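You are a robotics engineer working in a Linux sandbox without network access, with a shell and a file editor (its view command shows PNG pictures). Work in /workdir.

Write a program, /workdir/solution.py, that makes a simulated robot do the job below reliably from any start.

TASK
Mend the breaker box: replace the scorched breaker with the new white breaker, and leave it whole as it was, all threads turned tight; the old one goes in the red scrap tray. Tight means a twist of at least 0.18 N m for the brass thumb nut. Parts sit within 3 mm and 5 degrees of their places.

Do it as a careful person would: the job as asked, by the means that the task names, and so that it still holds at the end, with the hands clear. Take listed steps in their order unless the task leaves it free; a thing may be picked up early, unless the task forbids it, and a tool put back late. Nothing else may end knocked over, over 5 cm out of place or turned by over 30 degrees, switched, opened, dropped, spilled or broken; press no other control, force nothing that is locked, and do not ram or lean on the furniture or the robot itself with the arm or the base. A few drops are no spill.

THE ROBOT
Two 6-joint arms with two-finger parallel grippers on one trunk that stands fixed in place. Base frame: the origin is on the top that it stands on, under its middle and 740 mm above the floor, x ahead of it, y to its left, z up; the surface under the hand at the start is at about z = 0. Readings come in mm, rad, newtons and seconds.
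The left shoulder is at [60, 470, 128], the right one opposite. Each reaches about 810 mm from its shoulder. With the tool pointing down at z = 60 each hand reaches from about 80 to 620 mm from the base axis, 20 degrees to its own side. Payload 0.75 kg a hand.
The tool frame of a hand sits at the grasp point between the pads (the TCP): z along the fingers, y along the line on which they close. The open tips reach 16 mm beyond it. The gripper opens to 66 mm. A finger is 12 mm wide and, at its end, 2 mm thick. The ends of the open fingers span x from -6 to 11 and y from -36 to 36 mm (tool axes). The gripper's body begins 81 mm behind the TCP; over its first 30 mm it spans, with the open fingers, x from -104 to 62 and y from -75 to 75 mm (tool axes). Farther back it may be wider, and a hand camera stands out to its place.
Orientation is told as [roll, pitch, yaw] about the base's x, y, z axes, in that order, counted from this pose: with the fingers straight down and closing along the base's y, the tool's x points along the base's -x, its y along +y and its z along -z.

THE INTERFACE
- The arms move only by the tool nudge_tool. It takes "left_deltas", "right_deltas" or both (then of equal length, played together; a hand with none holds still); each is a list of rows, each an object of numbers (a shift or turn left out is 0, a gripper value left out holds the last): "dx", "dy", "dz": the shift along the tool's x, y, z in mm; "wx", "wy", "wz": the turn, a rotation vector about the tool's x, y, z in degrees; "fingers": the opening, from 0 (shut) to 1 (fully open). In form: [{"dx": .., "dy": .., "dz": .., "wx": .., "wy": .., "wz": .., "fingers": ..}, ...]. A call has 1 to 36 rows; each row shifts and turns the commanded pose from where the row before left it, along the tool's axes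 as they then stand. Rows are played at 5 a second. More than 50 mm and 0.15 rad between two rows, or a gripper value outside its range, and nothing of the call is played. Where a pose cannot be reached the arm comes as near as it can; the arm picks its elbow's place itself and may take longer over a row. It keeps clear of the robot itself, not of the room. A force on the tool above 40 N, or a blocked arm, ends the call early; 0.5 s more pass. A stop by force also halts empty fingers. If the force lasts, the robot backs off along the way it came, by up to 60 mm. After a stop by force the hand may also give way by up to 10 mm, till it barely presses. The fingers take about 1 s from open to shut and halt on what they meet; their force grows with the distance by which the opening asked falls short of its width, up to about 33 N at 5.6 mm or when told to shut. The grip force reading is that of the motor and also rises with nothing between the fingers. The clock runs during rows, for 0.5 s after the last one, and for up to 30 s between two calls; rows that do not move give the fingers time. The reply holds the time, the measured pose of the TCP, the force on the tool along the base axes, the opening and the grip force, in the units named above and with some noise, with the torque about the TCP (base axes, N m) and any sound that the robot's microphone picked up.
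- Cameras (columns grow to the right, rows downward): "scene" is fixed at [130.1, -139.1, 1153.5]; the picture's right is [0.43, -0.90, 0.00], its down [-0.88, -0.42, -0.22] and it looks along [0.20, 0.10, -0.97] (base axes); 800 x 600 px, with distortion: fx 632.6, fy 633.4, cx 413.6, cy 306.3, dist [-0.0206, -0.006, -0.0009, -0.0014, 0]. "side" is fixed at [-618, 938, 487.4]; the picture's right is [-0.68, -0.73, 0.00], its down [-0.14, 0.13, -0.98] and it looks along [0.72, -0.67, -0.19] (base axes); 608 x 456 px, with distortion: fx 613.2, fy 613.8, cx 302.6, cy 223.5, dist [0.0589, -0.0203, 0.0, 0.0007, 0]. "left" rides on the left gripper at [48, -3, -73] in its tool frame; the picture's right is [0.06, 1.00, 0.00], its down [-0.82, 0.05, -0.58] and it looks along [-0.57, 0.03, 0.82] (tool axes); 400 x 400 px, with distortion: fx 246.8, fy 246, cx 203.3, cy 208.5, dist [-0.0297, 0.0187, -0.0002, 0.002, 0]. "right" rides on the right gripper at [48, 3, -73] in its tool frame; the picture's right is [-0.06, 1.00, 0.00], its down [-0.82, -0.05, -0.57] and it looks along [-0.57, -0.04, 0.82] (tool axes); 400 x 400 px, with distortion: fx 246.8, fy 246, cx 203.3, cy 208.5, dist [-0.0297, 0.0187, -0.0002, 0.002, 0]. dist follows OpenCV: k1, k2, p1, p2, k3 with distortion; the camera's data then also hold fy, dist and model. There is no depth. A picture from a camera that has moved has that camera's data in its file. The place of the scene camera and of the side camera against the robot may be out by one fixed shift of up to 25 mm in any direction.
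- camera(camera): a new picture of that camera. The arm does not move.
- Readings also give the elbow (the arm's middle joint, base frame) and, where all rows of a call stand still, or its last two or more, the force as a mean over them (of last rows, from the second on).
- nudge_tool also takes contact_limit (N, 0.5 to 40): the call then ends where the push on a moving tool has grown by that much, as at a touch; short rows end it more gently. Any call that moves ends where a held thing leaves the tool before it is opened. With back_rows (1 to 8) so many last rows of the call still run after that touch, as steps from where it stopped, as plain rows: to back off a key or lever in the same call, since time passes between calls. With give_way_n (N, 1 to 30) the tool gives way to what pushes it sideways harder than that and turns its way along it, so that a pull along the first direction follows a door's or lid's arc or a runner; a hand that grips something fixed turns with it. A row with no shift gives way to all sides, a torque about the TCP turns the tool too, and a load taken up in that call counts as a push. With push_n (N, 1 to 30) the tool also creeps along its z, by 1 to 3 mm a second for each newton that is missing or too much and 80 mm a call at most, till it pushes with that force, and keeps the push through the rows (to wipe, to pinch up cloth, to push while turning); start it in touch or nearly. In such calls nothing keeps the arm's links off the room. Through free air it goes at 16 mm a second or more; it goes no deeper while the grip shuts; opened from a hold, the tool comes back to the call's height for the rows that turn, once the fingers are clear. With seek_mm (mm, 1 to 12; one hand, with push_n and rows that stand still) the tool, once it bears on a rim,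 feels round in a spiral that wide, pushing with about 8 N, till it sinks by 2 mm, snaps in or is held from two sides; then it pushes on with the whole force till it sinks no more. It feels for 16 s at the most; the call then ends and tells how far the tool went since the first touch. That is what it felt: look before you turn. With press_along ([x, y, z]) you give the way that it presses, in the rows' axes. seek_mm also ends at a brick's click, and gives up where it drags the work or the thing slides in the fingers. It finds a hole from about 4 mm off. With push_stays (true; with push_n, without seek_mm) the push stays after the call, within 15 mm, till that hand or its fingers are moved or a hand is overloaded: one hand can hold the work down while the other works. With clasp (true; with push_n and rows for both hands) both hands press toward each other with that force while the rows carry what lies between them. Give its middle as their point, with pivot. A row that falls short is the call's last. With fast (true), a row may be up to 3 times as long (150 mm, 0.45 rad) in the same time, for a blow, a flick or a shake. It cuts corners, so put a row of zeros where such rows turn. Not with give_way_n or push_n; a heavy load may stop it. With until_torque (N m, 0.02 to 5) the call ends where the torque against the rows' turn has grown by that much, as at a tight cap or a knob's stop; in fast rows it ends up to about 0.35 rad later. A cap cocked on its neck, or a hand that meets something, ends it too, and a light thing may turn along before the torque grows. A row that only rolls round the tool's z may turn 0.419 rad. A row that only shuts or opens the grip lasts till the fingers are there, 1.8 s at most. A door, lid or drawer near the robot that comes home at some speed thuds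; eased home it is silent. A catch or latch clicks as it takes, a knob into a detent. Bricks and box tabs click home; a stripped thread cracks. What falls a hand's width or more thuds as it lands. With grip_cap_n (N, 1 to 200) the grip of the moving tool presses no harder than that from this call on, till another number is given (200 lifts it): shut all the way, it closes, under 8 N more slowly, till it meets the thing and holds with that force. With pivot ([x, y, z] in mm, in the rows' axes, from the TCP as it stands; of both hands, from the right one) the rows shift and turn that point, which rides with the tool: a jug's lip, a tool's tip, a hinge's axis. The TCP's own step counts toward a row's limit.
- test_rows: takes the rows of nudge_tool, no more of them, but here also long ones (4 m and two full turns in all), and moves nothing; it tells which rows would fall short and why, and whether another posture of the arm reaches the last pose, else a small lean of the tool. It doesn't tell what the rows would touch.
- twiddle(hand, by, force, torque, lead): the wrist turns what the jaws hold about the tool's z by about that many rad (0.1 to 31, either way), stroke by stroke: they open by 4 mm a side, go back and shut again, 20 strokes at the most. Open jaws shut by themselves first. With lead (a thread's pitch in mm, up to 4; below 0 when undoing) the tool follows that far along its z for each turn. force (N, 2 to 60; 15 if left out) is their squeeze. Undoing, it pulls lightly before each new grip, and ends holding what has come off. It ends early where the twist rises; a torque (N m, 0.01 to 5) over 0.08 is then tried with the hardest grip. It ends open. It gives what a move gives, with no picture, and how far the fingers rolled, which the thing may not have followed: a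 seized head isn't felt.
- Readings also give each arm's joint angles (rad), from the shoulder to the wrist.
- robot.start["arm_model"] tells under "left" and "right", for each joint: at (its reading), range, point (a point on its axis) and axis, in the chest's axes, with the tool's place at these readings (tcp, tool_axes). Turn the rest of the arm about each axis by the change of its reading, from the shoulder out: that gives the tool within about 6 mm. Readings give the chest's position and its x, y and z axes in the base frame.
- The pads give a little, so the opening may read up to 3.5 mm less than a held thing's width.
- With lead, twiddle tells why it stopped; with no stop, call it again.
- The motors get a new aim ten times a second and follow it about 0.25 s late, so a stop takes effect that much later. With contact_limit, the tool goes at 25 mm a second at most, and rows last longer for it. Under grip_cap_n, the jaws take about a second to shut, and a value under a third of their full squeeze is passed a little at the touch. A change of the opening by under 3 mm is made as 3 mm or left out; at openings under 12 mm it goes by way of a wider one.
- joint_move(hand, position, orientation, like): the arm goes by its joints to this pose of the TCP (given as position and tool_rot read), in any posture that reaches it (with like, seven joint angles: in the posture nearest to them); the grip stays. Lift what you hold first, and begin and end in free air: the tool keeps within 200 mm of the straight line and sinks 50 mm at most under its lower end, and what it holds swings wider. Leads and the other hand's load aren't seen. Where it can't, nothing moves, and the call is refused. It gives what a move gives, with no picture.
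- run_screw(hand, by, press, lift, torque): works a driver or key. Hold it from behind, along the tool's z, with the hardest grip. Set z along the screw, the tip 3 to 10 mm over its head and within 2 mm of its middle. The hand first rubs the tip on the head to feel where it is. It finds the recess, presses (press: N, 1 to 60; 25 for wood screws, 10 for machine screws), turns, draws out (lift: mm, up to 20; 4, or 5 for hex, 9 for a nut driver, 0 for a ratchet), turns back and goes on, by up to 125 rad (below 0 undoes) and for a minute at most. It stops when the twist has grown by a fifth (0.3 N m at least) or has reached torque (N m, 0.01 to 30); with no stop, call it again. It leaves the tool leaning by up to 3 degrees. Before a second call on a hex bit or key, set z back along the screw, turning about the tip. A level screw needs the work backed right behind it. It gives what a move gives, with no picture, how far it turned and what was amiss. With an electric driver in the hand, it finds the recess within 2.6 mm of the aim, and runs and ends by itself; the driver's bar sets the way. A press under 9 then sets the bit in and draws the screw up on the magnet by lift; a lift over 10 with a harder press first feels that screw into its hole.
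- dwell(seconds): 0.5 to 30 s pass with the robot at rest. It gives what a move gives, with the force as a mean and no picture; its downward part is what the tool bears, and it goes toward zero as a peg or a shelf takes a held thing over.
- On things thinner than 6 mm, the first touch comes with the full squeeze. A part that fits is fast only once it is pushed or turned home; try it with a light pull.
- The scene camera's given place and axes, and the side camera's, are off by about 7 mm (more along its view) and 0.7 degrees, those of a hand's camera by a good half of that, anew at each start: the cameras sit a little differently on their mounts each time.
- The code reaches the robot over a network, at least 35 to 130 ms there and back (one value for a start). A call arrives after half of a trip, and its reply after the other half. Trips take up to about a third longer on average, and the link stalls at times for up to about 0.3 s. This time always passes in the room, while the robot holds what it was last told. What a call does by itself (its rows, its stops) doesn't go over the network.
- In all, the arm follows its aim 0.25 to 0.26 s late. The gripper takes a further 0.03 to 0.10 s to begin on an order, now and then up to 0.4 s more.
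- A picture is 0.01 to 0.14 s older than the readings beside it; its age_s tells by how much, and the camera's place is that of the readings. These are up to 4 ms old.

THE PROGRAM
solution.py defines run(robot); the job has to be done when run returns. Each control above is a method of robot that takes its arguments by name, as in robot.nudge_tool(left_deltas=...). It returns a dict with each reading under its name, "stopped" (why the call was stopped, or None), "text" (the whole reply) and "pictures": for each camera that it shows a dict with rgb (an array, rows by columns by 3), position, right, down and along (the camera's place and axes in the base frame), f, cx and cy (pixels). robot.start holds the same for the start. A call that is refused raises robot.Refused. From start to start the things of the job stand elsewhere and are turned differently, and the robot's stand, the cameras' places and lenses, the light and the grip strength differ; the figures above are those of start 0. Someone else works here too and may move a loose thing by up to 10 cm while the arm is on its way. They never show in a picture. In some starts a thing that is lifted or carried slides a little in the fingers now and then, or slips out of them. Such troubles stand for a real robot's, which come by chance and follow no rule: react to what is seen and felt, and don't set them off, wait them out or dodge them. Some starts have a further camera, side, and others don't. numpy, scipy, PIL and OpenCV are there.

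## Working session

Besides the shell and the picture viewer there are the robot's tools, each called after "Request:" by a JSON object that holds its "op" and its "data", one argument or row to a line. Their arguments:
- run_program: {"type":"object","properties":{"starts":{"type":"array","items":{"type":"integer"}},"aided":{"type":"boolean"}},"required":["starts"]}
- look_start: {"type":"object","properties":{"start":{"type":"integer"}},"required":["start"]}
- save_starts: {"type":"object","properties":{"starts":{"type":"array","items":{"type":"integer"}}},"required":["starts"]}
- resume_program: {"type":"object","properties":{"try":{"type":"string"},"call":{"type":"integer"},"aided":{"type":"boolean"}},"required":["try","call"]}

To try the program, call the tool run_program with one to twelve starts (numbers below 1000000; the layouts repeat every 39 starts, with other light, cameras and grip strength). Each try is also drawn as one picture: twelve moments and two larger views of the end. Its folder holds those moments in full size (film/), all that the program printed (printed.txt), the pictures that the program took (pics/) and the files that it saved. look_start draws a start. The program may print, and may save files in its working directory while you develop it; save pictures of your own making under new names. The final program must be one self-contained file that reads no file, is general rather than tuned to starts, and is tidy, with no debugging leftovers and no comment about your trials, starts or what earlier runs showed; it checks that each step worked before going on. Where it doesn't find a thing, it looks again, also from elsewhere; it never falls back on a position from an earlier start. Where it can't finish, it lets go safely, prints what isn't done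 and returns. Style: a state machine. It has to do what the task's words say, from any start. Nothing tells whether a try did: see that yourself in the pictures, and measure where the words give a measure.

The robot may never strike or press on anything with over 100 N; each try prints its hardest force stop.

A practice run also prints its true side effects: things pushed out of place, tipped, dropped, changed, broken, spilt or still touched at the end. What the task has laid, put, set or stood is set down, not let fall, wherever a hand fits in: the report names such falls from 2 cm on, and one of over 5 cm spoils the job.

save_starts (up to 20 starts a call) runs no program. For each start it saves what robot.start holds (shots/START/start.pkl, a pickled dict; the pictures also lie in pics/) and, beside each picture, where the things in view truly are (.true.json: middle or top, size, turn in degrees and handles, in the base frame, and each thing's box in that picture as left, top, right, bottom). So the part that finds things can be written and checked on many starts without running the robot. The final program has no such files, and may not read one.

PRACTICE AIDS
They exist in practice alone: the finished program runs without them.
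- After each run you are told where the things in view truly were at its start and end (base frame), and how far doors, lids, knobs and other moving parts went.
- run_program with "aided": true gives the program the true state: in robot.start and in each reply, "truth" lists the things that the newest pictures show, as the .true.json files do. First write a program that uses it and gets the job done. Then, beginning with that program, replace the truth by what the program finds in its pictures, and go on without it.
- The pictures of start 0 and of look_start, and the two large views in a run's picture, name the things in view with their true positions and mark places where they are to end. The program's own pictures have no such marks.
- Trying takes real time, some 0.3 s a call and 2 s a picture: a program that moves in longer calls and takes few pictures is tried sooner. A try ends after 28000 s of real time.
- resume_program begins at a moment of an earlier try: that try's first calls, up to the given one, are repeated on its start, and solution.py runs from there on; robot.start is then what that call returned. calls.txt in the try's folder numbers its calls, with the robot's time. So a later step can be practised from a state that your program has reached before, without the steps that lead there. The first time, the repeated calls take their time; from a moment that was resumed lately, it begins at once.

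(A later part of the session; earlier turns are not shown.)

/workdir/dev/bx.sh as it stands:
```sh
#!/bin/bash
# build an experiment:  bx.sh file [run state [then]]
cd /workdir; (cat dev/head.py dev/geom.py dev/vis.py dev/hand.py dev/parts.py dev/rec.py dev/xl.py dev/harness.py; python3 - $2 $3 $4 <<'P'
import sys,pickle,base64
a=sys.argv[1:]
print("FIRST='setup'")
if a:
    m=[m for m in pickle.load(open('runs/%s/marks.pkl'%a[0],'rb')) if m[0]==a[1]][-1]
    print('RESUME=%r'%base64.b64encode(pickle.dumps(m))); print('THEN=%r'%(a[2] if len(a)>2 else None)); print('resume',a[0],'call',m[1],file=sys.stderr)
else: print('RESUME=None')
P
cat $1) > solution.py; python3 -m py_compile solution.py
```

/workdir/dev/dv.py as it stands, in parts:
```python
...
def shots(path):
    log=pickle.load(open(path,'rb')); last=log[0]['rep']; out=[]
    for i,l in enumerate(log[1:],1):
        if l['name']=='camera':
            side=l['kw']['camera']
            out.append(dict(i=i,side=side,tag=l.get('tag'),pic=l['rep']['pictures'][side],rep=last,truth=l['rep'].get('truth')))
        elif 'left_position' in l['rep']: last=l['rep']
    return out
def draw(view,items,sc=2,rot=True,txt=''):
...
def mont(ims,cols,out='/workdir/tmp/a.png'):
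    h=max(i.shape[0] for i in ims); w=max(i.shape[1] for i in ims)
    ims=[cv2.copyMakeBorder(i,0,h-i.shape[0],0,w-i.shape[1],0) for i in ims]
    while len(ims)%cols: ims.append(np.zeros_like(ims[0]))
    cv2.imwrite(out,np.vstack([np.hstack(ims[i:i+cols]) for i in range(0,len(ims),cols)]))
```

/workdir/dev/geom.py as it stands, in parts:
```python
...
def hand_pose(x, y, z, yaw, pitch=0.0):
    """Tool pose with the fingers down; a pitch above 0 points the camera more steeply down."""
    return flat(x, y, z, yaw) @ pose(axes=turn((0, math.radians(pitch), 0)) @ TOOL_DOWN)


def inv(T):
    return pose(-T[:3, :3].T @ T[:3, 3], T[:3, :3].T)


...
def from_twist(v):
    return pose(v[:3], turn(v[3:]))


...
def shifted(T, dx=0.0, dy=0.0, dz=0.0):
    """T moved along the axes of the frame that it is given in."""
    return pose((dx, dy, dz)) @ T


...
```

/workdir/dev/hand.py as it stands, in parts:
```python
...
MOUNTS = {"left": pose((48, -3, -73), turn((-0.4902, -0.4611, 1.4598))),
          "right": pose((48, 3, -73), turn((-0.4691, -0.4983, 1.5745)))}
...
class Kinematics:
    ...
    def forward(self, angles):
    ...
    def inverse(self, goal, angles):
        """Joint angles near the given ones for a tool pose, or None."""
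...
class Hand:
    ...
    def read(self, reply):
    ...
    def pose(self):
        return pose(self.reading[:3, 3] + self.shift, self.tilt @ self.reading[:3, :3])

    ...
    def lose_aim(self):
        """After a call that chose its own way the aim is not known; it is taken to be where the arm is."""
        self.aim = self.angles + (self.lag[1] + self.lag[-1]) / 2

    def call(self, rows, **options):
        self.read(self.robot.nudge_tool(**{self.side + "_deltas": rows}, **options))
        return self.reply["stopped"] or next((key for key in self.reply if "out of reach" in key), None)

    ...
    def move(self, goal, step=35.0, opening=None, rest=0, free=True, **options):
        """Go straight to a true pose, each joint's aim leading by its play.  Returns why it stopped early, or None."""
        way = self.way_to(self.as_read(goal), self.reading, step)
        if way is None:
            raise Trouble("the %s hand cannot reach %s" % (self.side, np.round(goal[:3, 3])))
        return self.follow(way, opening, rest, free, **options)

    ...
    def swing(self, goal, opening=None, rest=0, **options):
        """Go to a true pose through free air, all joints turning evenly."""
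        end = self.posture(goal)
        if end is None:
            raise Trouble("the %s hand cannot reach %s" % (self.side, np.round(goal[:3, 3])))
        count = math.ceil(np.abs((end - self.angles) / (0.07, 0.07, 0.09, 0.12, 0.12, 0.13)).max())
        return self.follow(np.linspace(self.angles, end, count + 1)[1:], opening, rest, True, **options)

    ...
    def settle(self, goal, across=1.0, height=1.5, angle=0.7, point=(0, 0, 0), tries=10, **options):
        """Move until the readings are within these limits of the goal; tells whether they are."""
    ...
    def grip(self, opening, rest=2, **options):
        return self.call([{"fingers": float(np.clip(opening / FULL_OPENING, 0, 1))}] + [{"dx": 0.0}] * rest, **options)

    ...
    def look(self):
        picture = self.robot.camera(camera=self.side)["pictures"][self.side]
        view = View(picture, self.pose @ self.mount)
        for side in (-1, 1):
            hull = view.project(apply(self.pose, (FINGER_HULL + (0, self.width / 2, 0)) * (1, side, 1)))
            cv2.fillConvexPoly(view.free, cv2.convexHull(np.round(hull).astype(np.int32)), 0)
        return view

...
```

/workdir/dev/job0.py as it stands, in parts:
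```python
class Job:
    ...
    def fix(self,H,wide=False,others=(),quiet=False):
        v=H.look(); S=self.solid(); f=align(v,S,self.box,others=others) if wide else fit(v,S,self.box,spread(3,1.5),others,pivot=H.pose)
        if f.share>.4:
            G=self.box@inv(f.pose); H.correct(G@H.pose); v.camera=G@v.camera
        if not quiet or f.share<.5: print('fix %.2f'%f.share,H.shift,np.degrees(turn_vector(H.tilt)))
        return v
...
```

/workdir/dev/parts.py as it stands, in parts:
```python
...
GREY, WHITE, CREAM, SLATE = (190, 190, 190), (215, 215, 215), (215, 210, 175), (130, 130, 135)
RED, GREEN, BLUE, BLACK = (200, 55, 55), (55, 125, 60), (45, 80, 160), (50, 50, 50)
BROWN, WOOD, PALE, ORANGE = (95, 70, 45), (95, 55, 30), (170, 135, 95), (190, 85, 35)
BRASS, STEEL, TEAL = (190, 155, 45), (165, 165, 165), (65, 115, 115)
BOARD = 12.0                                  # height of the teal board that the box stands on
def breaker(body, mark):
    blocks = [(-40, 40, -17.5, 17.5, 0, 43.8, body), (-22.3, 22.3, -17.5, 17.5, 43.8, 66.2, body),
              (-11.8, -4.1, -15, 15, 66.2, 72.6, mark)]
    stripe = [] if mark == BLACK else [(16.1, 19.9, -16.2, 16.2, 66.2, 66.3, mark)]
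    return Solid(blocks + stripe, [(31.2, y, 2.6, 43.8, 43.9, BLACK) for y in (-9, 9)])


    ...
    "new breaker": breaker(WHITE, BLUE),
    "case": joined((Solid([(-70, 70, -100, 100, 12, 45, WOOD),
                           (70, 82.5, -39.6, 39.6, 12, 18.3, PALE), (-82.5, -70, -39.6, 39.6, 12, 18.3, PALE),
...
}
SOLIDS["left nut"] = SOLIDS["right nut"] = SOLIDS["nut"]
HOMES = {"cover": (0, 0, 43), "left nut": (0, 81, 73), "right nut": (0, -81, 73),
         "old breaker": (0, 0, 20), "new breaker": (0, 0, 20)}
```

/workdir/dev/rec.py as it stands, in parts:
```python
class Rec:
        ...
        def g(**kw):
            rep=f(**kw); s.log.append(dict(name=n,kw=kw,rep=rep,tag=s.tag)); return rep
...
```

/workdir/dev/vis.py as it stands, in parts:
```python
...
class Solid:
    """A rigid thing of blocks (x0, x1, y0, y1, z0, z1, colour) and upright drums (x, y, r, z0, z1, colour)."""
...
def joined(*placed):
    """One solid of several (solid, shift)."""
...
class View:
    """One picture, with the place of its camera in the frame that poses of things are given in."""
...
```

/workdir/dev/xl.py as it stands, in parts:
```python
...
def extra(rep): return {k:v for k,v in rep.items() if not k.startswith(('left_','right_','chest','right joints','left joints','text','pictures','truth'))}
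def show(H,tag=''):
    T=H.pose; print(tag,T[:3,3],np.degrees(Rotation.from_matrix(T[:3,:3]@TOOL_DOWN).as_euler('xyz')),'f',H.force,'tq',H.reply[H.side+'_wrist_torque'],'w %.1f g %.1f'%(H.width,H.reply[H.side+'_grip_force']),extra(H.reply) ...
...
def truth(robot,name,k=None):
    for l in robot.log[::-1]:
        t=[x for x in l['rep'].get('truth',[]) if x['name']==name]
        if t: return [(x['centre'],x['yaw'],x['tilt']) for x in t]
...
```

View /workdir/tmp/a.png

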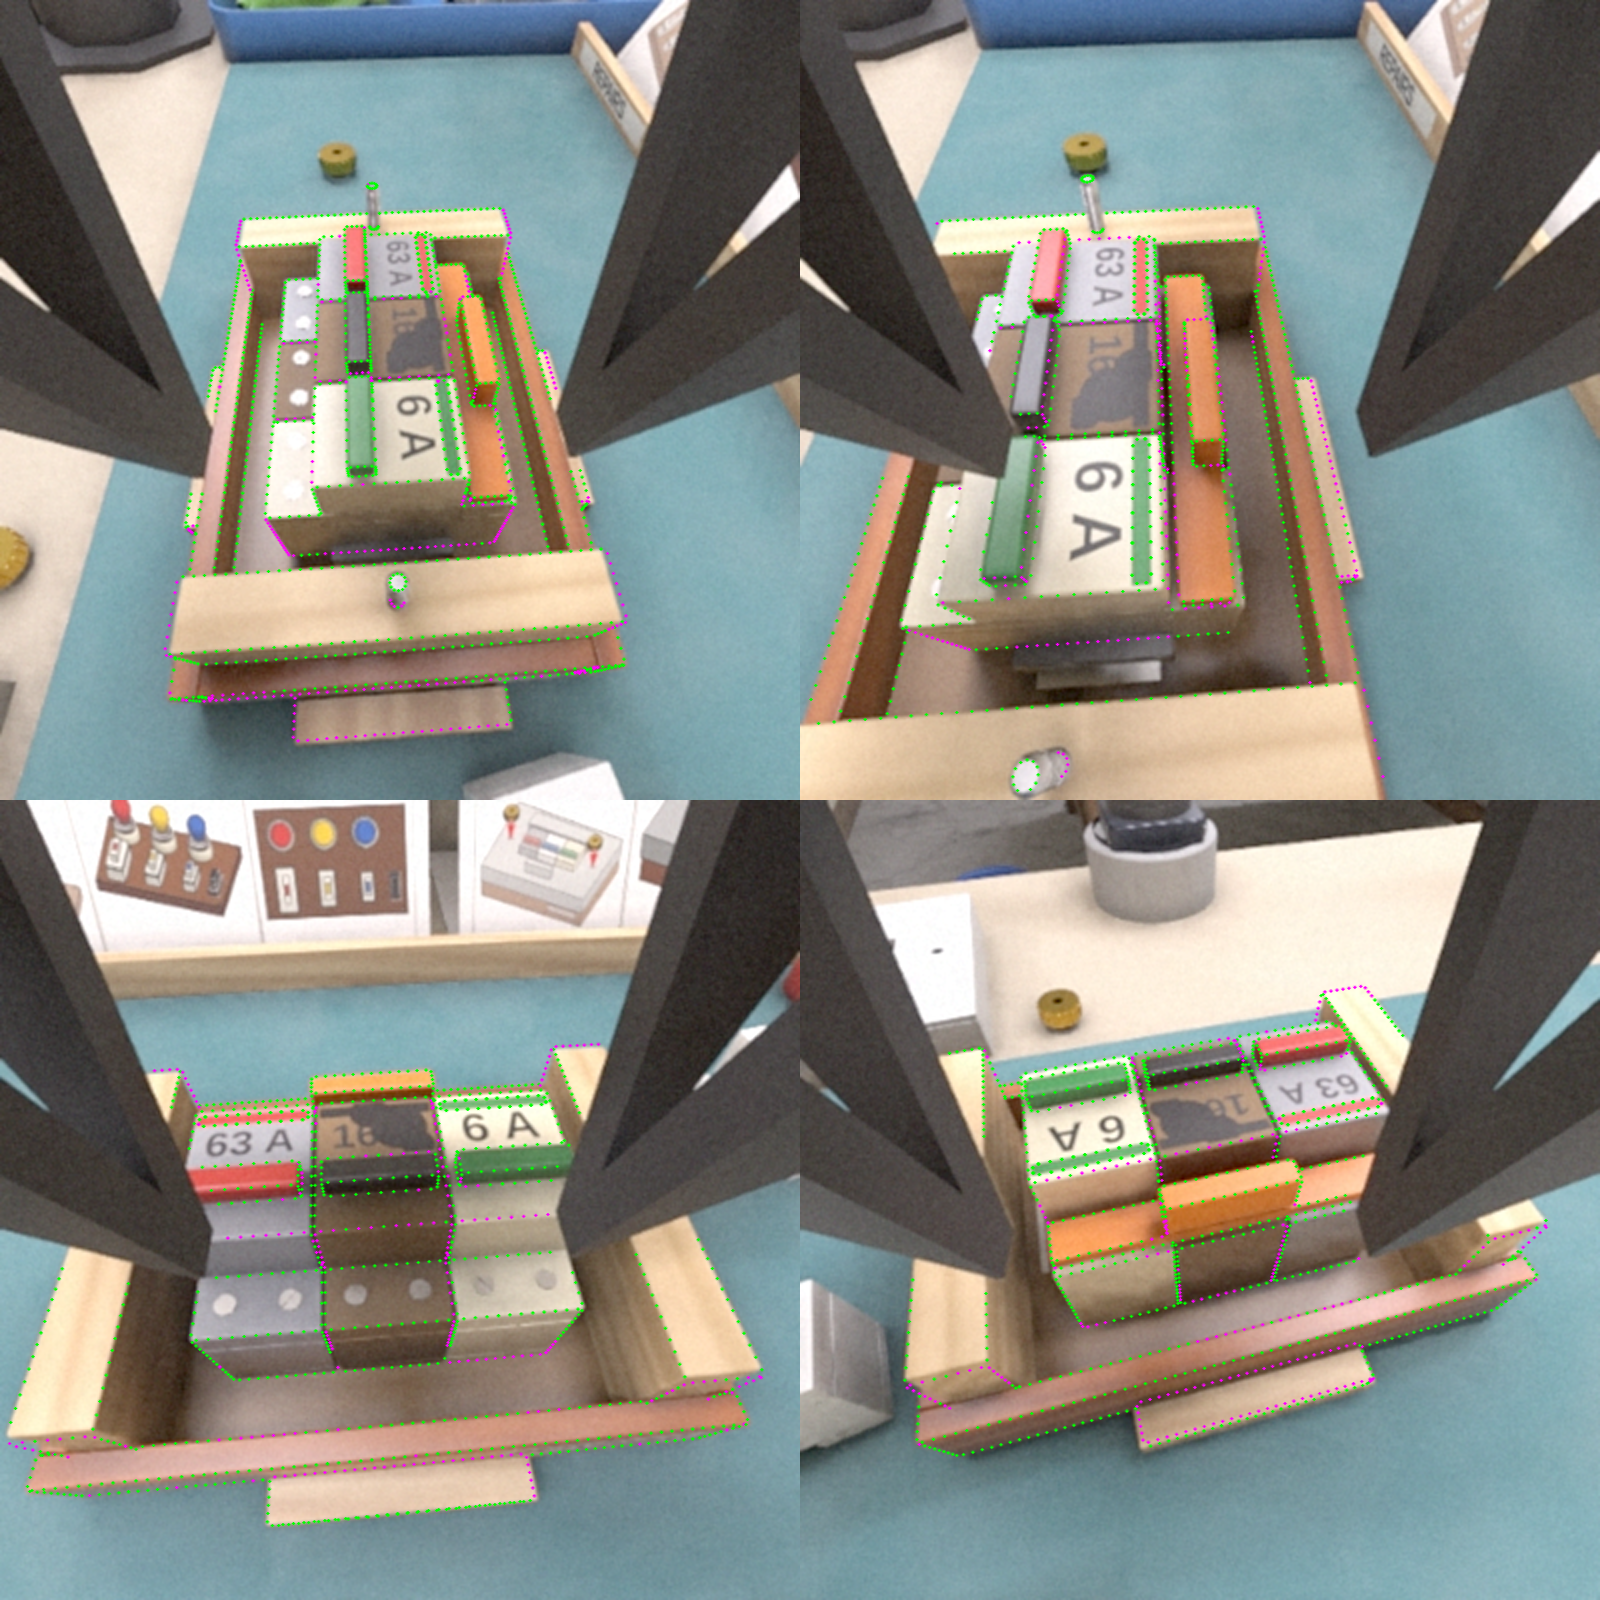

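```bash
cd /workdir; python3 - <<'E'
s=open('dev/parts.py').read()
a=s.index('    "case": joined'); b=s.index('SOLIDS["left nut"]')
s=s[:a]+'''    "busbar": Solid([(-6.3, 6.5, -52.9, 52.9, 8, 13, ORANGE), (-1.1, 6.45, -19.6, 19.6, 13, 27.2, ORANGE)]),
    "case": joined((Solid([(61.5, 69.8, -99.7, 99.7, 12, 41.6, REDWOOD), (-69.8, -61.5, -99.7, 99.7, 12, 41.6, REDWOOD),
                           (-61.5, 61.5, 91.2, 99.7, 12, 41.6, REDWOOD), (-61.5, 61.5, -99.7, -91.2, 12, 41.6, REDWOOD),
                           (-61.5, 61.5, -91.2, 91.2, 12, 19, WOOD),
                           (-61, 61, 71.1, 91, 19, 68.6, BEAM), (-61, 61, -91, -71.1, 19, 68.6, BEAM)],
                          [(0, y, 2.1, 68.6, 90, STEEL) for y in (-81, 81)]), (0, 0, 0)),
                   (breaker(SLATE, RED), (0, 36, 20)), (breaker(CREAM, GREEN), (0, -36, 20))),
}
'''+s[b:]
s=s.replace('BROWN, WOOD, PALE, ORANGE = (95, 70, 45), (95, 55, 30), (170, 135, 95), (190, 85, 35)','BROWN, WOOD, REDWOOD, BEAM = (95, 70, 45), (95, 55, 30), (135, 75, 50), (205, 170, 120)')
s=s.replace('BRASS, STEEL, TEAL = (190, 155, 45), (165, 165, 165), (65, 115, 115)','BRASS, STEEL, ORANGE, TEAL = (190, 155, 45), (165, 165, 165), (190, 85, 35), (65, 115, 115)')
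s=s.replace('"old breaker": (0, 0, 20)','"busbar": (31.2, 0, 56), "old breaker": (0, 0, 20)')
open('dev/parts.py','w').write(s)
E
cat >> dev/job0.py <<'E'
    def pull(self,H,name,steps):
        T=H.pose
        for dz in steps:
            st=H.move(shifted(T,dz=dz),step=3,free=False); H.look(); print(dz,H.pose[:3,3],H.force,'%.1f'%H.width,st,truth(self.robot,name),truth(self.robot,'wooden breaker case'),[k for k in extra(H.reply) if k not in('stopped','time_s')])
    def bus_off(self):
        H=self.hands['right']; B=self.box; self.fitted.add('busbar'); self.robot.tag='bus'
        H.swing(B@hand_pose(30,0,150,180),opening=52,rest=1); self.fix(H,True)
        H.settle(B@hand_pose(31,0,112,180),.6,1.5,.6); self.fix(H)
        G=B@hand_pose(31,0,89,180); H.move(G,step=5); H.settle(G,.6,1,.6); self.fix(H); show(H,'at fin')
        H.grip(0,grip_cap_n=200); show(H,'shut'); H.look(); self.fitted.discard('busbar')
        self.pull(H,'orange busbar',(2,4,6,8,10,12,15,20,30,50))
        self.robot.tag='busheld'; H.look()
        H.move(hand_pose(260,-270,150,180),step=25); H.look(); H.move(hand_pose(260,-270,58,180),step=15); H.look()
        H.call([{'dx':0.}]*10,push_n=2); show(H,'push'); H.look(); H.grip(52); H.lose_aim(); H.look(); print(truth(self.robot,'orange busbar'))
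        self.robot.tag='busdown'
        H.move(shifted(H.pose,dz=30)); H.look(); H.move(shifted(H.pose,dz=50)); H.look(); print(truth(self.robot,'orange busbar'))
        for g in((320,-270,70,180,-25),(200,-270,70,0,-25),(290,-340,80,120,-20)):
            H.swing(hand_pose(g[0],g[1],150,g[3],g[4]),opening=66); H.move(hand_pose(*g),rest=1); H.look(); H.move(shifted(H.pose,dz=80))
        return 'old_off'
    def old_off(self):
        H=self.hands['right']; B=self.box; self.robot.tag='old'
        H.swing(B@hand_pose(0,-5,150,90),opening=58,rest=1); self.fix(H,True)
        H.settle(B@hand_pose(0,-3,115,90),.6,1.5,.6); self.fix(H)
        G=B@hand_pose(0,3,85,90); H.move(G,step=5); H.settle(G,.6,1,.6); self.fix(H); show(H,'at nose')
        H.grip(0,grip_cap_n=200); show(H,'shut'); H.look(); self.fitted.discard('old breaker')
        self.pull(H,'scorched breaker',(2,4,6,8,10,12,15,20,30,50,85))
        return None
E
dev/bx.sh dev/job0.py 010_start2 end bus_off
```

```text
resume 010_start2 call 241
```

Request:
{"op": "resume_program", "data": {
  "try": "010_start2",
  "call": 241,
  "aided": true
}}

```text
start 2: the program ran to its end; ended at 419 s after 107 calls; force stops 0; side effects: breaker scorched is still touched; picture: runs/011_start2/film.png
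truly, at the start (base frame, mm): grey breaker cover middle [318.0, -45.0, 67.0], turned -90.0 degrees; grey main switch middle [318.0, -9.0, 57.0], turned -90.0 degrees; new white breaker middle [360.0, -208.0, 49.0], turned -170.0 degrees; cream lighting breaker middle [318.0, -81.0, 57.0], turned -90.0 degrees; orange busbar middle [349.0, -45.0, 70.0], turned -90.0 degrees; brass thumb nut middle [318.0, 36.0, 81.0], turned -90.0 degrees; brass thumb nut middle [318.0, -126.0, 81.0], turned -90.0 degrees; scorched breaker middle [318.0, -45.0, 57.0], turned -90.0 degrees; red scrap tray inside top [428.0, -365.0, 16.0], turned -90.0 degrees; wooden breaker case middle [318.0, -45.0, 51.0], turned -90.0 degrees; teal kit board middle [358.0, -45.0, 19.0], turned -90.0 degrees; red scrap tray middle [428.0, -365.0, 30.0], turned -90.0 degrees; fuse board leaflet middle [636.0, 120.0, 133.0], turned -90.0 degrees; breaker box leaflet middle [636.0, -320.0, 133.0], turned -90.0 degrees
truly, at the end (base frame, mm): grey breaker cover middle [106.0, -237.0, 24.0], turned -88.0 degrees; grey main switch middle [317.0, -9.0, 57.0], turned -90.0 degrees; new white breaker middle [360.0, -208.0, 49.0], turned -169.0 degrees; cream lighting breaker middle [317.0, -81.0, 57.0], turned -90.0 degrees; orange busbar middle [279.0, -274.0, 19.0], turned -89.0 degrees; brass thumb nut middle [295.0, 172.0, 20.0], turned 76.0 degrees; brass thumb nut middle [153.0, -90.0, 8.0], turned 86.0 degrees; scorched breaker middle [317.0, -44.0, 140.0], turned -90.0 degrees; red scrap tray inside top [428.0, -365.0, 16.0], turned -90.0 degrees; wooden breaker case middle [317.0, -45.0, 51.0], turned -90.0 degrees; teal kit board middle [358.0, -45.0, 19.0], turned -90.0 degrees; green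 t-shirt middle [277.0, 507.0, 29.0], its own corners (two of the hem, then the upper outer ends) [[191.0, 506.0, 6.0], [275.0, 474.0, 18.0], [254.0, 606.0, 5.0], [261.0, 433.0, 5.0]], the middle of its top edge [343.0, 594.0, 7.0], 19% lying open; blue wash tub middle [404.0, 510.0, 25.0], turned -90.0 degrees; grey t-shirt middle [497.0, 507.0, 29.0], its own corners (two of the hem, then the upper outer ends) [[411.0, 506.0, 6.0], [495.0, 474.0, 18.0], [474.0, 606.0, 5.0], [481.0, 433.0, 5.0]], the middle of its top edge [563.0, 594.0, 7.0], 19% lying open; fuse board leaflet middle [636.0, 120.0, 133.0], turned -90.0 degrees; red scrap tray middle [428.0, -365.0, 30.0], turned -90.0 degrees
-1.36 -1.55 -2.03]
at nose [317.71 -41.79  84.41] [-0.2   0.02 90.41] f [1.2 2.2 3.6] tq [-0.2, 0.19, -0.01] w 57.8 g 0.0 {'stopped': None, 'time_s': 402.2, 'hardest press of base, trunk or arm so far': '47 N', 'stops so far': 3}
shut [318.11 -42.59  83.21] [-0.03 -0.04 90.3 ] f [-3.5 -3.1  3.3] tq [0.25, -0.2, 0.01] w 44.5 g 32.3 {'stopped': None, 'time_s': 403.9, 'hardest press of base, trunk or arm so far': '47 N', 'stops so far': 3}
2 [318.11 -42.69  83.31] [  0.    1.5 -12.2] 44.5 None [([317.0, -45.0, 57.0], -90.0, 0)] [([317.0, -45.0, 51.0], -90.0, 0)] ['hardest press of base, trunk or arm so far', 'stops so far']
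4 [318.11 -42.99  83.51] [-1.  -2.2 -7.6] 44.5 None [([317.0, -45.0, 59.0], -90.0, 0)] [([317.0, -45.0, 51.0], -90.0, 0)] ['heard', 'hardest press of base, trunk or arm so far', 'stops so far']
6 [318.21 -42.69  87.71] [ 0.3  0.6 -7.5] 44.5 None [([318.0, -45.0, 61.0], -90.0, 0)] [([317.0, -45.0, 51.0], -90.0, 0)] ['hardest press of base, trunk or arm so far', 'stops so far']
8 [318.11 -42.99  89.01] [ 1.   0.2 -7.8] 44.5 None [([317.0, -45.0, 63.0], -90.0, 0)] [([317.0, -45.0, 51.0], -90.0, 0)] ['hardest press of base, trunk or arm so far', 'stops so far']
10 [318.41 -42.19  91.31] [ 2.9  5.1 -7. ] 44.5 None [([318.0, -44.0, 65.0], -90.0, 0)] [([317.0, -45.0, 51.0], -90.0, 0)] ['hardest press of base, trunk or arm so far', 'stops so far']
12 [318.11 -42.99  92.41] [ 0.8  0.9 -7.7] 44.5 None [([317.0, -45.0, 66.0], -90.0, 0)] [([317.0, -45.0, 51.0], -90.0, 0)] ['hardest press of base, trunk or arm so far', 'stops so far']
15 [318.31 -42.99  96.31] [ 1.1  3.2 -7.2] 44.5 None [([318.0, -45.0, 70.0], -90.0, 0)] [([317.0, -45.0, 51.0], -90.0, 0)] ['hardest press of base, trunk or arm so far', 'stops so far']
20 [317.91 -43.39 100.91] [ 0.5  1.5 -8.4] 44.5 None [([317.0, -45.0, 74.0], -90.0, 0)] [([317.0, -45.0, 51.0], -90.0, 0)] ['hardest press of base, trunk or arm so far', 'stops so far']
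30 [317.31 -42.69 110.41] [ 0.7  1.1 -7.6] 44.5 None [([316.0, -45.0, 84.0], -90.0, 0)] [([317.0, -45.0, 51.0], -90.0, 0)] ['hardest press of base, trunk or arm so far', 'stops so far']
50 [316.41 -42.79 130.71] [ 0.7  1.2 -8.4] 44.5 None [([316.0, -45.0, 104.0], -90.0, 0)] [([317.0, -45.0, 51.0], -90.0, 0)] ['hardest press of base, trunk or arm so far', 'stops so far']
85 [317.31 -42.89 166.91] [ -7.2 -10.8  -6.1] 44.5 None [([317.0, -44.0, 140.0], -90.0, 0)] [([317.0, -45.0, 51.0], -90.0, 0)] ['hardest press of base, trunk or arm so far', 'stops so far']
```

```bash
cd /workdir; sed "s/'hardest press of base, trunk or arm so far'/HP/g; s/'stops so far'/SS/g" runs/011_start2/printed.txt | head -26 | cut -c1-200;  cat > tmp/t.py <<'E'
exec(open('/workdir/dev/dv.py').read())
log=pickle.load(open('runs/011_start2/log.pkl','rb'))
last=None
for i,l in enumerate(log):
    h=l['rep'].get('hardest press of base, trunk or arm so far')
    if 'right_position' in l['rep']:
        if h!=last or l['rep'].get('stopped') or 'heard' in l['rep']: print(i,h,l['rep']['right_position'],l['rep']['right_elbow'],l['rep']['right_joint angles'],l['rep']['right_contact_force'],l['rep']['stopped'],l['rep'].get('heard'))
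        last=h
sh=shots('runs/011_start2/log.pkl')
sel=[s for s in sh if s['tag']=='bus'][2::3]+[s for s in sh if s['tag'] in('busheld','busdown')]+sh[-2:]
mont([draw(View(s['pic']),[],sc=1,txt=str(s['i'])) for s in sel][:16],4)
E
python3 tmp/t.py
```

```text
== bus_off 241
fix 0.79 [ 2.93 -1.3  -1.42] [-1.59 -1.42 -2.54]
fix 0.69 [ 2.79 -0.92 -1.51] [-1.47 -1.18 -2.38]
fix 0.62 [ 2.44 -1.38 -1.98] [-1.39 -1.2  -2.2 ]
at fin [348.74 -45.78  89.02] [   0.1     0.08 -179.72] f [ 1.7  1.7 -5.7] tq [0.21, -0.09, 0.01] w 52.1 g 0.0 {'stopped': None, 'time_s': 342.8, HP: '43 N', SS: 1}
shut [348.74 -44.98  93.12] [  -0.3     0.31 -179.71] f [-1.6 -2.8 -5.5] tq [0.17, -0.17, 0.02] w 38.8 g 31.8 {'stopped': None, 'time_s': 344.5, 'heard': 'pop', HP: '43 N', SS: 1}
2 [348.74 -44.88  94.72] [ 0.9  1.6 -5. ] 38.8 None [([349.0, -44.0, 74.0], -90.0, 0)] [([317.0, -45.0, 51.0], -90.0, 0)] [HP, SS]
4 [348.64 -45.38  97.42] [ 0.9  0.2 -6.3] 38.8 None [([348.0, -45.0, 77.0], -90.0, 0)] [([317.0, -45.0, 51.0], -90.0, 0)] [HP, SS]
6 [348.34 -44.48  98.12] [ -7.9 -10.6  -2.6] 38.8 None [([348.0, -44.0, 77.0], -90.0, 0)] [([317.0, -45.0, 51.0], -90.0, 0)] [HP, SS]
8 [348.94 -44.48 101.62] [ 2.   3.2 -4.2] 38.8 None [([349.0, -43.0, 81.0], -90.0, 1)] [([317.0, -45.0, 51.0], -90.0, 0)] [HP, SS]
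10 [349.04 -44.58 101.92] [ -6.2 -10.1  -2.4] 38.8 None [([349.0, -44.0, 81.0], -90.0, 0)] [([317.0, -45.0, 51.0], -90.0, 0)] [HP, SS]
12 [349.04 -44.48 106.22] [ 2.2  3.7 -4.1] 38.8 None [([349.0, -44.0, 85.0], -90.0, 1)] [([317.0, -45.0, 51.0], -90.0, 0)] [HP, SS]
15 [348.84 -44.78 106.92] [ -7.9 -10.7  -2.4] 38.8 None [([349.0, -44.0, 86.0], -90.0, 0)] [([317.0, -45.0, 51.0], -90.0, 0)] [HP, SS]
20 [348.54 -45.28 113.32] [ 0.7  0.8 -5.5] 38.8 None [([348.0, -44.0, 93.0], -90.0, 0)] [([317.0, -45.0, 51.0], -90.0, 0)] [HP, SS]
30 [348.24 -44.38 121.72] [ -7.2 -10.7  -3.2] 38.8 None [([348.0, -43.0, 101.0], -90.0, 0)] [([317.0, -45.0, 51.0], -90.0, 0)] [HP, SS]
50 [348.44 -44.48 143.12] [ 1.6  0.1 -5.8] 38.8 None [([348.0, -43.0, 122.0], -90.0, 0)] [([317.0, -45.0, 51.0], -90.0, 0)] [HP, SS]
push [ 262.14 -272.48   46.62] [   0.72   -0.32 -179.96] f [-1.6 -1.6  9.4] tq [0.03, 0.17, 0.09] w 38.8 g 32.2 {'stopped': None, 'time_s': 363.2, HP: '43 N', SS: 1}
[([279.0, -274.0, 19.0], -89.0, 90)]
[([279.0, -274.0, 19.0], -89.0, 90)]
== old_off 310
fix 0.92 [ 3.06 -0.92 -1.74] [-1.45 -1.68 -2.26]
fix 0.91 [ 2.8  -1.27 -1.77] [-1.34 -1.53 -2.22]
fix 0.86 [ 2.51 -1.39 -1.89] [-1.36 -1.55 -2.03]
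at nose [317.71 -41.79  84.41] [-0.2   0.02 90.41] f [1.2 2.2 3.6] tq [-0.2, 0.19, -0.01] w 57.8 g 0.0 {'stopped': None, 'time_s': 402.2, HP: '47 N', SS: 3}
shut [318.11 -42.59  83.21] [-0.03 -0.04 90.3 ] f [-3.5 -3.1  3.3] tq [0.25, -0.2, 0.01] w 44.5 g 32.3 {'stopped': None, 'time_s': 403.9, HP: '47 N', SS: 3}
2 [318.11 -42.69  83.31] [  0.    1.5 -12.2] 44.5 None [([317.0, -45.0, 57.0], -90.0, 0)] [([317.0, -45.0, 51.0], -90.0, 0)] [HP, SS]
1 43 N [355.2, -51.2, 129.1] [191.2, -291.0, 339.1] [0.941, 0.614, 0.0, 0.99, 0.042, 1.583, -2.225] [-8.3, -11.7, -1.7] None None
23 43 N [346.3, -43.6, 95.1] [182.0, -293.1, 345.0] [0.967, 0.585, 0.0, 1.155, 0.03, 1.388, -2.224] [-1.6, -2.8, -5.5] None pop
62 47 N [214.1, -283.3, 138.1] [37.0, -524.1, 427.8] [1.166, -0.387, 0.0, 2.307, -0.372, 1.201, 1.138] [8.2, 8.4, 0.5] stopped in row 31 (right hand): the arm was blocked (upper arm on something outside); the commanded pose is now the measured one None
65 47 N [201.6, -269.0, 98.7] [43.0, -524.9, 427.8] [1.267, -0.387, 0.0, 2.471, -0.482, 0.948, 1.503] [-0.3, 3.3, 2.0] stopped in row 3 (right hand): the arm was blocked (upper arm on something outside); the commanded pose is now the measured one None
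88 47 N [315.6, -41.6, 85.4] [168.1, -294.2, 354.1] [1.019, 0.543, 0.0, 1.26, 0.035, 1.335, -0.597] [-1.0, -2.2, -7.6] None pop
```

View /workdir/tmp/a.png

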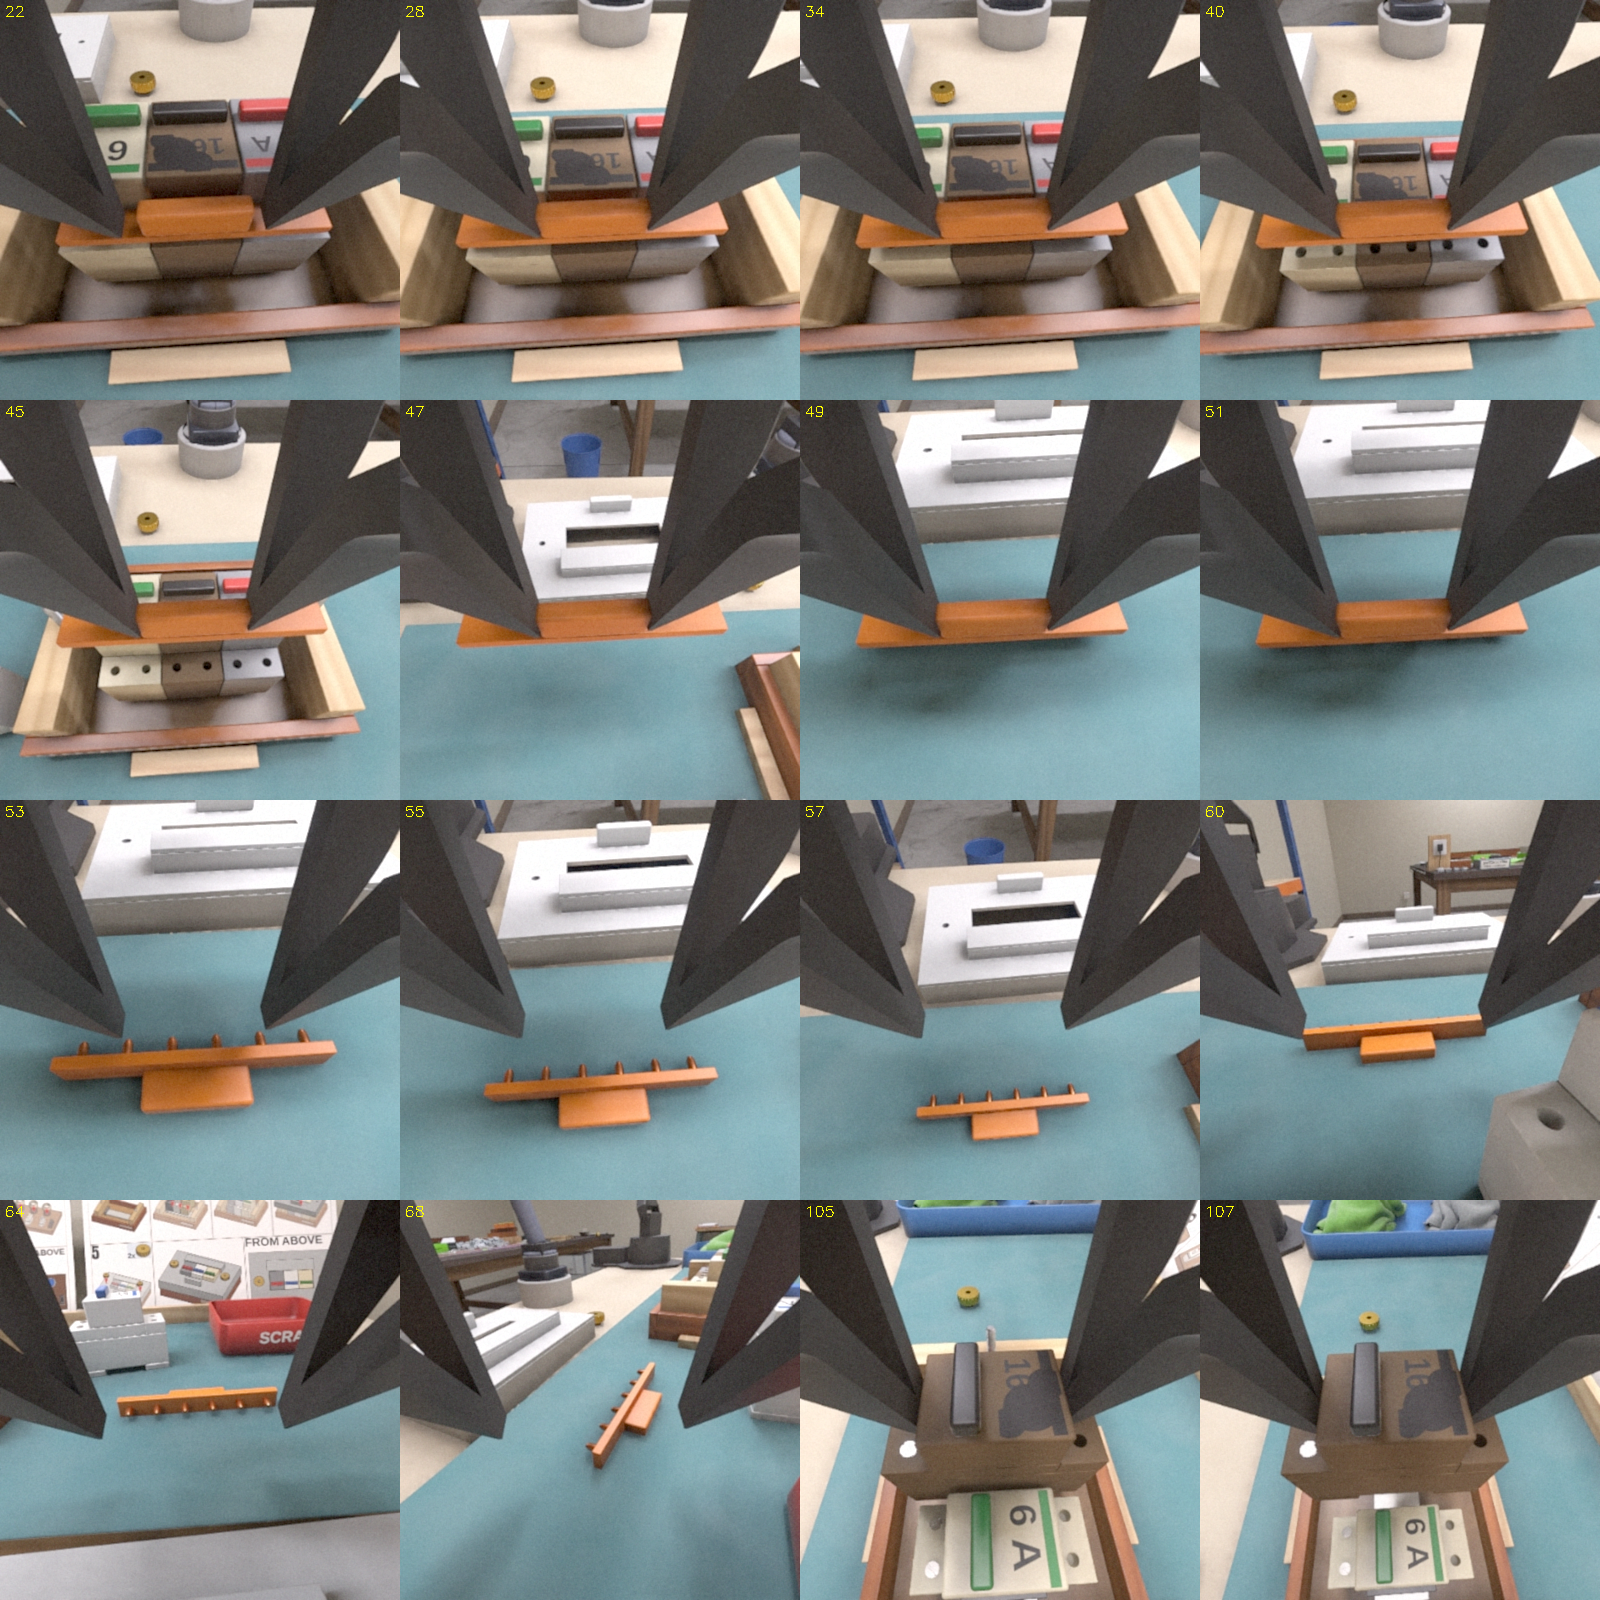

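```bash
cd /workdir; cat > tmp/t.py <<'E'
exec(open('/workdir/dev/dv.py').read()); exec(open('/workdir/dev/hand.py').read())
log=pickle.load(open('runs/011_start2/log.pkl','rb'))
for i,l in enumerate(log):
    if not(5<i<28 or 72<i<92): continue
    if l['name']=='camera':
        p=l['rep']['pictures']['right']; C=View(p).camera; T=C@inv(MOUNTS['right']); print(i,'   cam',T[:3,3],p['age_s'], l['rep'].keys() if i==22 else '')
    else:
        d=l['kw']['right_deltas']; print(i,len(d),np.round([sum(r.get(k,0) for r in d) for k in('dx','dy','dz','wx','wy','wz')],1),l['rep']['right_position'],l['rep']['right_contact_force'],l['rep']['time_s'])
E
python3 tmp/t.py
```

```text
6 1 [ 1.7 -1.3  0.5 -0.1  0.1 -0. ] [345.1, -43.9, 109.0] [-7.8, -11.4, -3.0] 331.0
7 1 [ 2.4 -0.2 -4.6  0.3  0.2  0.2] [346.8, -42.6, 112.9] [-7.7, -12.4, -3.2] 331.7
8 1 [ -2.8  -0.5 -12.9   1.4   1.1  -0.3] [348.3, -43.0, 115.1] [7.6, 11.0, -0.6] 332.5
9 1 [-2.4  3.  19.2 -2.1 -1.8  0.1] [346.9, -44.6, 111.5] [-0.9, -1.5, 1.1] 333.3
10 1 [  0.1  -4.3 -22.6   2.4   1.5  -0.2] [346.1, -43.8, 114.8] [0.0, 1.0, -5.3] 334.0
11    cam [347.04 -44.56 114.83] 0.026 
12 5 [ 0.1  4.2 44.1 -2.  -1.   0.4] [347.4, -43.5, 89.8] [1.0, 1.4, 3.8] 335.8
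13 1 [ -2.    0.7 -15.3   0.9   0.5  -0.1] [345.4, -44.4, 89.3] [8.5, 11.8, -2.6] 336.6
14 1 [ 3.5  0.8 -1.   0.4  0.3  0.4] [346.3, -44.9, 91.0] [9.5, 14.0, 1.3] 337.3
15 1 [-1.1 -3.2 12.5 -0.8 -0.7 -0.3] [347.3, -43.3, 91.0] [-1.5, -2.6, 2.1] 338.1
16 1 [-0.9 -0.4  0.9 -0.3 -0.1 -0.1] [345.8, -42.3, 89.5] [-2.8, -4.4, -0.3] 338.9
17 1 [ 2.3  3.1 -1.6 -0.4 -0.1  0.3] [345.1, -43.4, 89.5] [-3.8, -5.0, 0.2] 339.6
18 1 [  0.8  -0.6 -17.6   1.5   1.2  -0.2] [345.5, -45.0, 92.4] [1.0, 2.1, -5.8] 340.5
19 1 [-1.4  2.   6.1 -0.2 -0.3 -0.1] [345.7, -44.5, 92.2] [5.9, 10.1, -0.3] 341.2
20 1 [ 1.7 -0.8 12.6 -0.9 -0.9  0.2] [346.6, -45.2, 88.2] [-8.2, -10.5, -2.0] 342.0
21 1 [ -2.   -3.3 -18.    1.5   1.4   0. ] [346.3, -44.4, 91.0] [1.7, 1.7, -5.7] 342.8
22    cam [347.08 -45.45  90.41] 0.03 dict_keys(['stopped', 'text', 'taken', 'truth', 'pictures'])
23 3 [0. 0. 0. 0. 0. 0.] [346.3, -43.6, 95.1] [-1.6, -2.8, -5.5] 344.5
24    cam [347.2  -44.76  94.77] 0.04 
25 1 [ 0.1 -0.7 -6.3  0.3  0.3 -0. ] [346.3, -43.5, 96.7] [0.9, 1.6, -5.0] 345.3
26    cam [347.52 -44.77  96.39] 0.026 
27 1 [-0.1 -0.1 -2.   0.  -0.  -0. ] [346.2, -44.0, 99.4] [0.9, 0.2, -6.3] 346.1
73 1 [-1.3 -0.   1.   0.2 -0.3 -0.1] [315.2, -47.9, 116.4] [8.4, 12.6, 0.8] 394.7
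74 1 [-2.7 -1.5 10.2 -0.6  0.9 -0.1] [315.5, -46.3, 115.6] [-7.6, -10.5, -2.6] 395.5
75 1 [  0.1   1.9 -16.2   1.   -1.1  -0.3] [314.1, -46.7, 117.6] [1.7, 3.0, -4.7] 396.3
76 1 [ 2.3 -2.8 15.2 -1.2  1.3  0.5] [314.5, -47.3, 117.5] [-5.6, -7.0, -1.1] 397.1
77    cam [315.78 -48.36 116.82] 0.018 
78 7 [-4.4  0.  35.1  0.   0.5 -0.1] [317.4, -41.1, 86.0] [0.9, 1.3, 3.9] 399.2
79 1 [ -2.2   2.7 -13.5   1.1  -1.2  -0.2] [314.2, -39.3, 85.4] [7.0, 10.9, -1.7] 399.9
80 1 [ 2.1 -2.4 -2.5  0.1 -0.2 -0.2] [314.1, -40.2, 88.2] [7.5, 12.1, 0.1] 400.7
81 1 [-1.7 -2.6  9.3 -0.6  0.9  0.5] [315.0, -40.2, 88.5] [-7.0, -10.4, -2.2] 401.5
82 1 [ 3.5  1.4  6.7 -0.5  0.5  0.3] [315.2, -40.4, 86.3] [1.2, 2.2, 3.6] 402.2
83    cam [316.41 -41.59  85.49] 0.017 
84 3 [0. 0. 0. 0. 0. 0.] [315.6, -41.2, 85.1] [-3.5, -3.1, 3.3] 403.9
85    cam [316.49 -42.27  84.51] 0.026 
86 1 [ -4.2  -1.  -21.1   1.3  -2.   -0.2] [315.6, -41.3, 85.2] [0.0, 1.5, -12.2] 404.8
87    cam [316.6  -42.37  84.71] 0.046 
88 2 [-0.1  0.1 -2.  -0.  -0.  -0. ] [315.6, -41.6, 85.4] [-1.0, -2.2, -7.6] 405.8
89    cam [316.52 -42.67  86.81] 0.032 
90 2 [-0.1  0.1 -2.  -0.  -0.  -0.3] [315.7, -41.3, 89.6] [0.3, 0.6, -7.5] 406.8
91    cam [316.83 -42.11  89.45] 0.019 
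```

```bash
cd /workdir; cat > tmp/t.py <<'E'
exec(open('/workdir/dev/dv.py').read()); exec(open('/workdir/dev/hand.py').read())
log=pickle.load(open('runs/011_start2/log.pkl','rb'))
class F: start=log[0]['rep']
H=Hand(F,'right'); cmd=None; X=[];Y=[]
for i,l in enumerate(log):
    if l['name']!='nudge_tool': continue
    H.read(l['rep'])
    if l['rep']['stopped']: cmd=H.reading.copy(); continue
    if cmd is None: continue
    for r in l['kw']['right_deltas']: cmd=cmd@from_twist(np.r_[[r.get(k,0) for k in('dx','dy','dz')],np.radians([r.get(k,0) for k in('wx','wy','wz')])])
    aim=H.arm.inverse(cmd,H.angles); J=H.arm.forward(H.angles)[1]
    tau=J.T@np.r_[H.force/1000,l['rep']['right_wrist_torque']]
    X.append(np.degrees(aim-H.angles)); Y.append(-tau); print(i,X[-1],Y[-1])
X,Y=np.array(X),np.array(Y)
for j in range(6):
    p=np.polyfit(X[:,j],Y[:,j],1); print(j,'Nm/rad %.1f'%(p[0]*57.3),'zero at %.2f'%(-p[1]/p[0]),'res %.3f'%np.std(Y[:,j]-np.polyval(p,X[:,j])))
E
python3 tmp/t.py
```

```text
63 [ 0.45  0.17  0.49 -0.09 -0.11  0.08] [ 0.11  0.89  1.43  0.32 -0.01 -0.02]
66 [-0.32 -0.01 -0.52  0.24  0.09  0.15] [-0.79 -0.3  -2.26  0.07 -0.98 -0.  ]
67 [-0.31 -0.14  0.5  -0.02 -0.5   0.23] [-0.12  0.67  1.01 -0.24 -0.1   0.  ]
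69 [ 0.38 -0.62 -0.67 -0.43 -0.05  0.59] [ 0.21 -1.1  -1.15  0.39  0.38  0.03]
70 [-0.34 -0.05 -0.49  0.02  0.01  0.05] [-0.34  0.2  -0.68 -0.22 -0.84  0.02]
72 [-0.22 -1.86  0.79  0.22 -0.7   0.07] [ 0.67  0.62  3.91  0.26  2.81 -0.02]
73 [-0.16 -1.66  0.42  0.18 -0.41  0.08] [0.32 0.35 3.75 0.03 2.81 0.  ]
74 [-0.06 -0.05 -0.47 -0.04  0.08  0.13] [-0.52 -1.21 -3.73 -0.04 -2.35 -0.01]
75 [-0.14 -1.75 -0.38  0.14  0.07  0.09] [-0.   -2.01 -0.28 -0.1   0.95 -0.03]
76 [-0.45 -0.02 -0.33  0.24 -0.16  0.12] [-0.63 -0.66 -2.54 -0.1  -1.81  0.04]
78 [ 0.1  -0.2   0.65 -0.25 -0.58  0.4 ] [ 0.09  1.81  1.35 -0.06  0.11 -0.05]
79 [-0.   -1.94  0.84 -0.19 -0.64  0.15] [ 0.28 -0.31  2.96 -0.04  2.58 -0.03]
80 [-0.32 -1.77  0.64 -0.23 -0.5   0.23] [ 0.16  0.42  3.63 -0.06  2.65 -0.02]
81 [-0.43 -0.05 -0.4   0.01 -0.2   0.34] [-0.35 -1.39 -3.77 -0.14 -2.3  -0.  ]
82 [-0.55 -0.07  0.52  0.22 -0.41  0.34] [-0.04  1.63  1.46 -0.11  0.24 -0.02]
84 [-0.39 -0.06  0.27  0.03 -0.22  0.44] [-0.72  1.77  0.08 -0.24 -0.57  0.02]
86 [-0.31 -1.94 -0.64  0.03  0.15  0.32] [-0.39 -5.78 -2.98 -0.2   0.49  0.02]
88 [-0.31 -2.04 -0.81  0.1   0.34  0.11] [ 0.18 -3.63 -2.61 -0.   -0.22 -0.04]
90 [-0.32 -1.89 -0.64  0.14  0.17 -0.18] [-0.01 -3.45 -1.76 -0.01  0.39 -0.  ]
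92 [-0.31 -1.86 -0.83  0.14  0.32 -0.17] [ 0.4  -3.61 -1.86  0.11  0.38 -0.01]
94 [-0.32 -2.03 -0.48  0.15  0.15 -0.2 ] [-0.03 -3.07 -0.3  -0.12  1.38 -0.02]
96 [-0.41 -2.02 -0.69  0.11  0.17 -0.1 ] [ 0.11 -3.58 -1.74  0.01  0.45  0.01]
98 [-0.4  -1.92 -0.67  0.18  0.18 -0.18] [-0.3  -3.26 -1.04 -0.21  0.88 -0.04]
100 [-0.28 -1.98 -0.66  0.07  0.02  0.15] [-0.17 -3.89 -1.83  0.06  0.56  0.01]
102 [-0.   -2.11 -0.51 -0.07 -0.03  0.06] [ 0.04 -3.51 -1.67 -0.03  0.52 -0.01]
104 [-0.01 -2.03 -0.59 -0.09 -0.03  0.31] [-0.02 -3.94 -1.95  0.06  0.52  0.03]
106 [-0.24 -0.38 -0.23 -0.01 -0.24  0.19] [-0.35 -2.3  -4.12 -0.08 -2.39  0.03]
0 Nm/rad 29.5 zero at -0.05 res 0.322
1 Nm/rad 88.4 zero at -0.19 res 1.552
2 Nm/rad 198.5 zero at -0.00 res 1.271
3 Nm/rad -13.7 zero at -0.08 res 0.151
4 Nm/rad -91.3 zero at 0.04 res 1.352
5 Nm/rad 2.1 zero at 0.28 res 0.022
```

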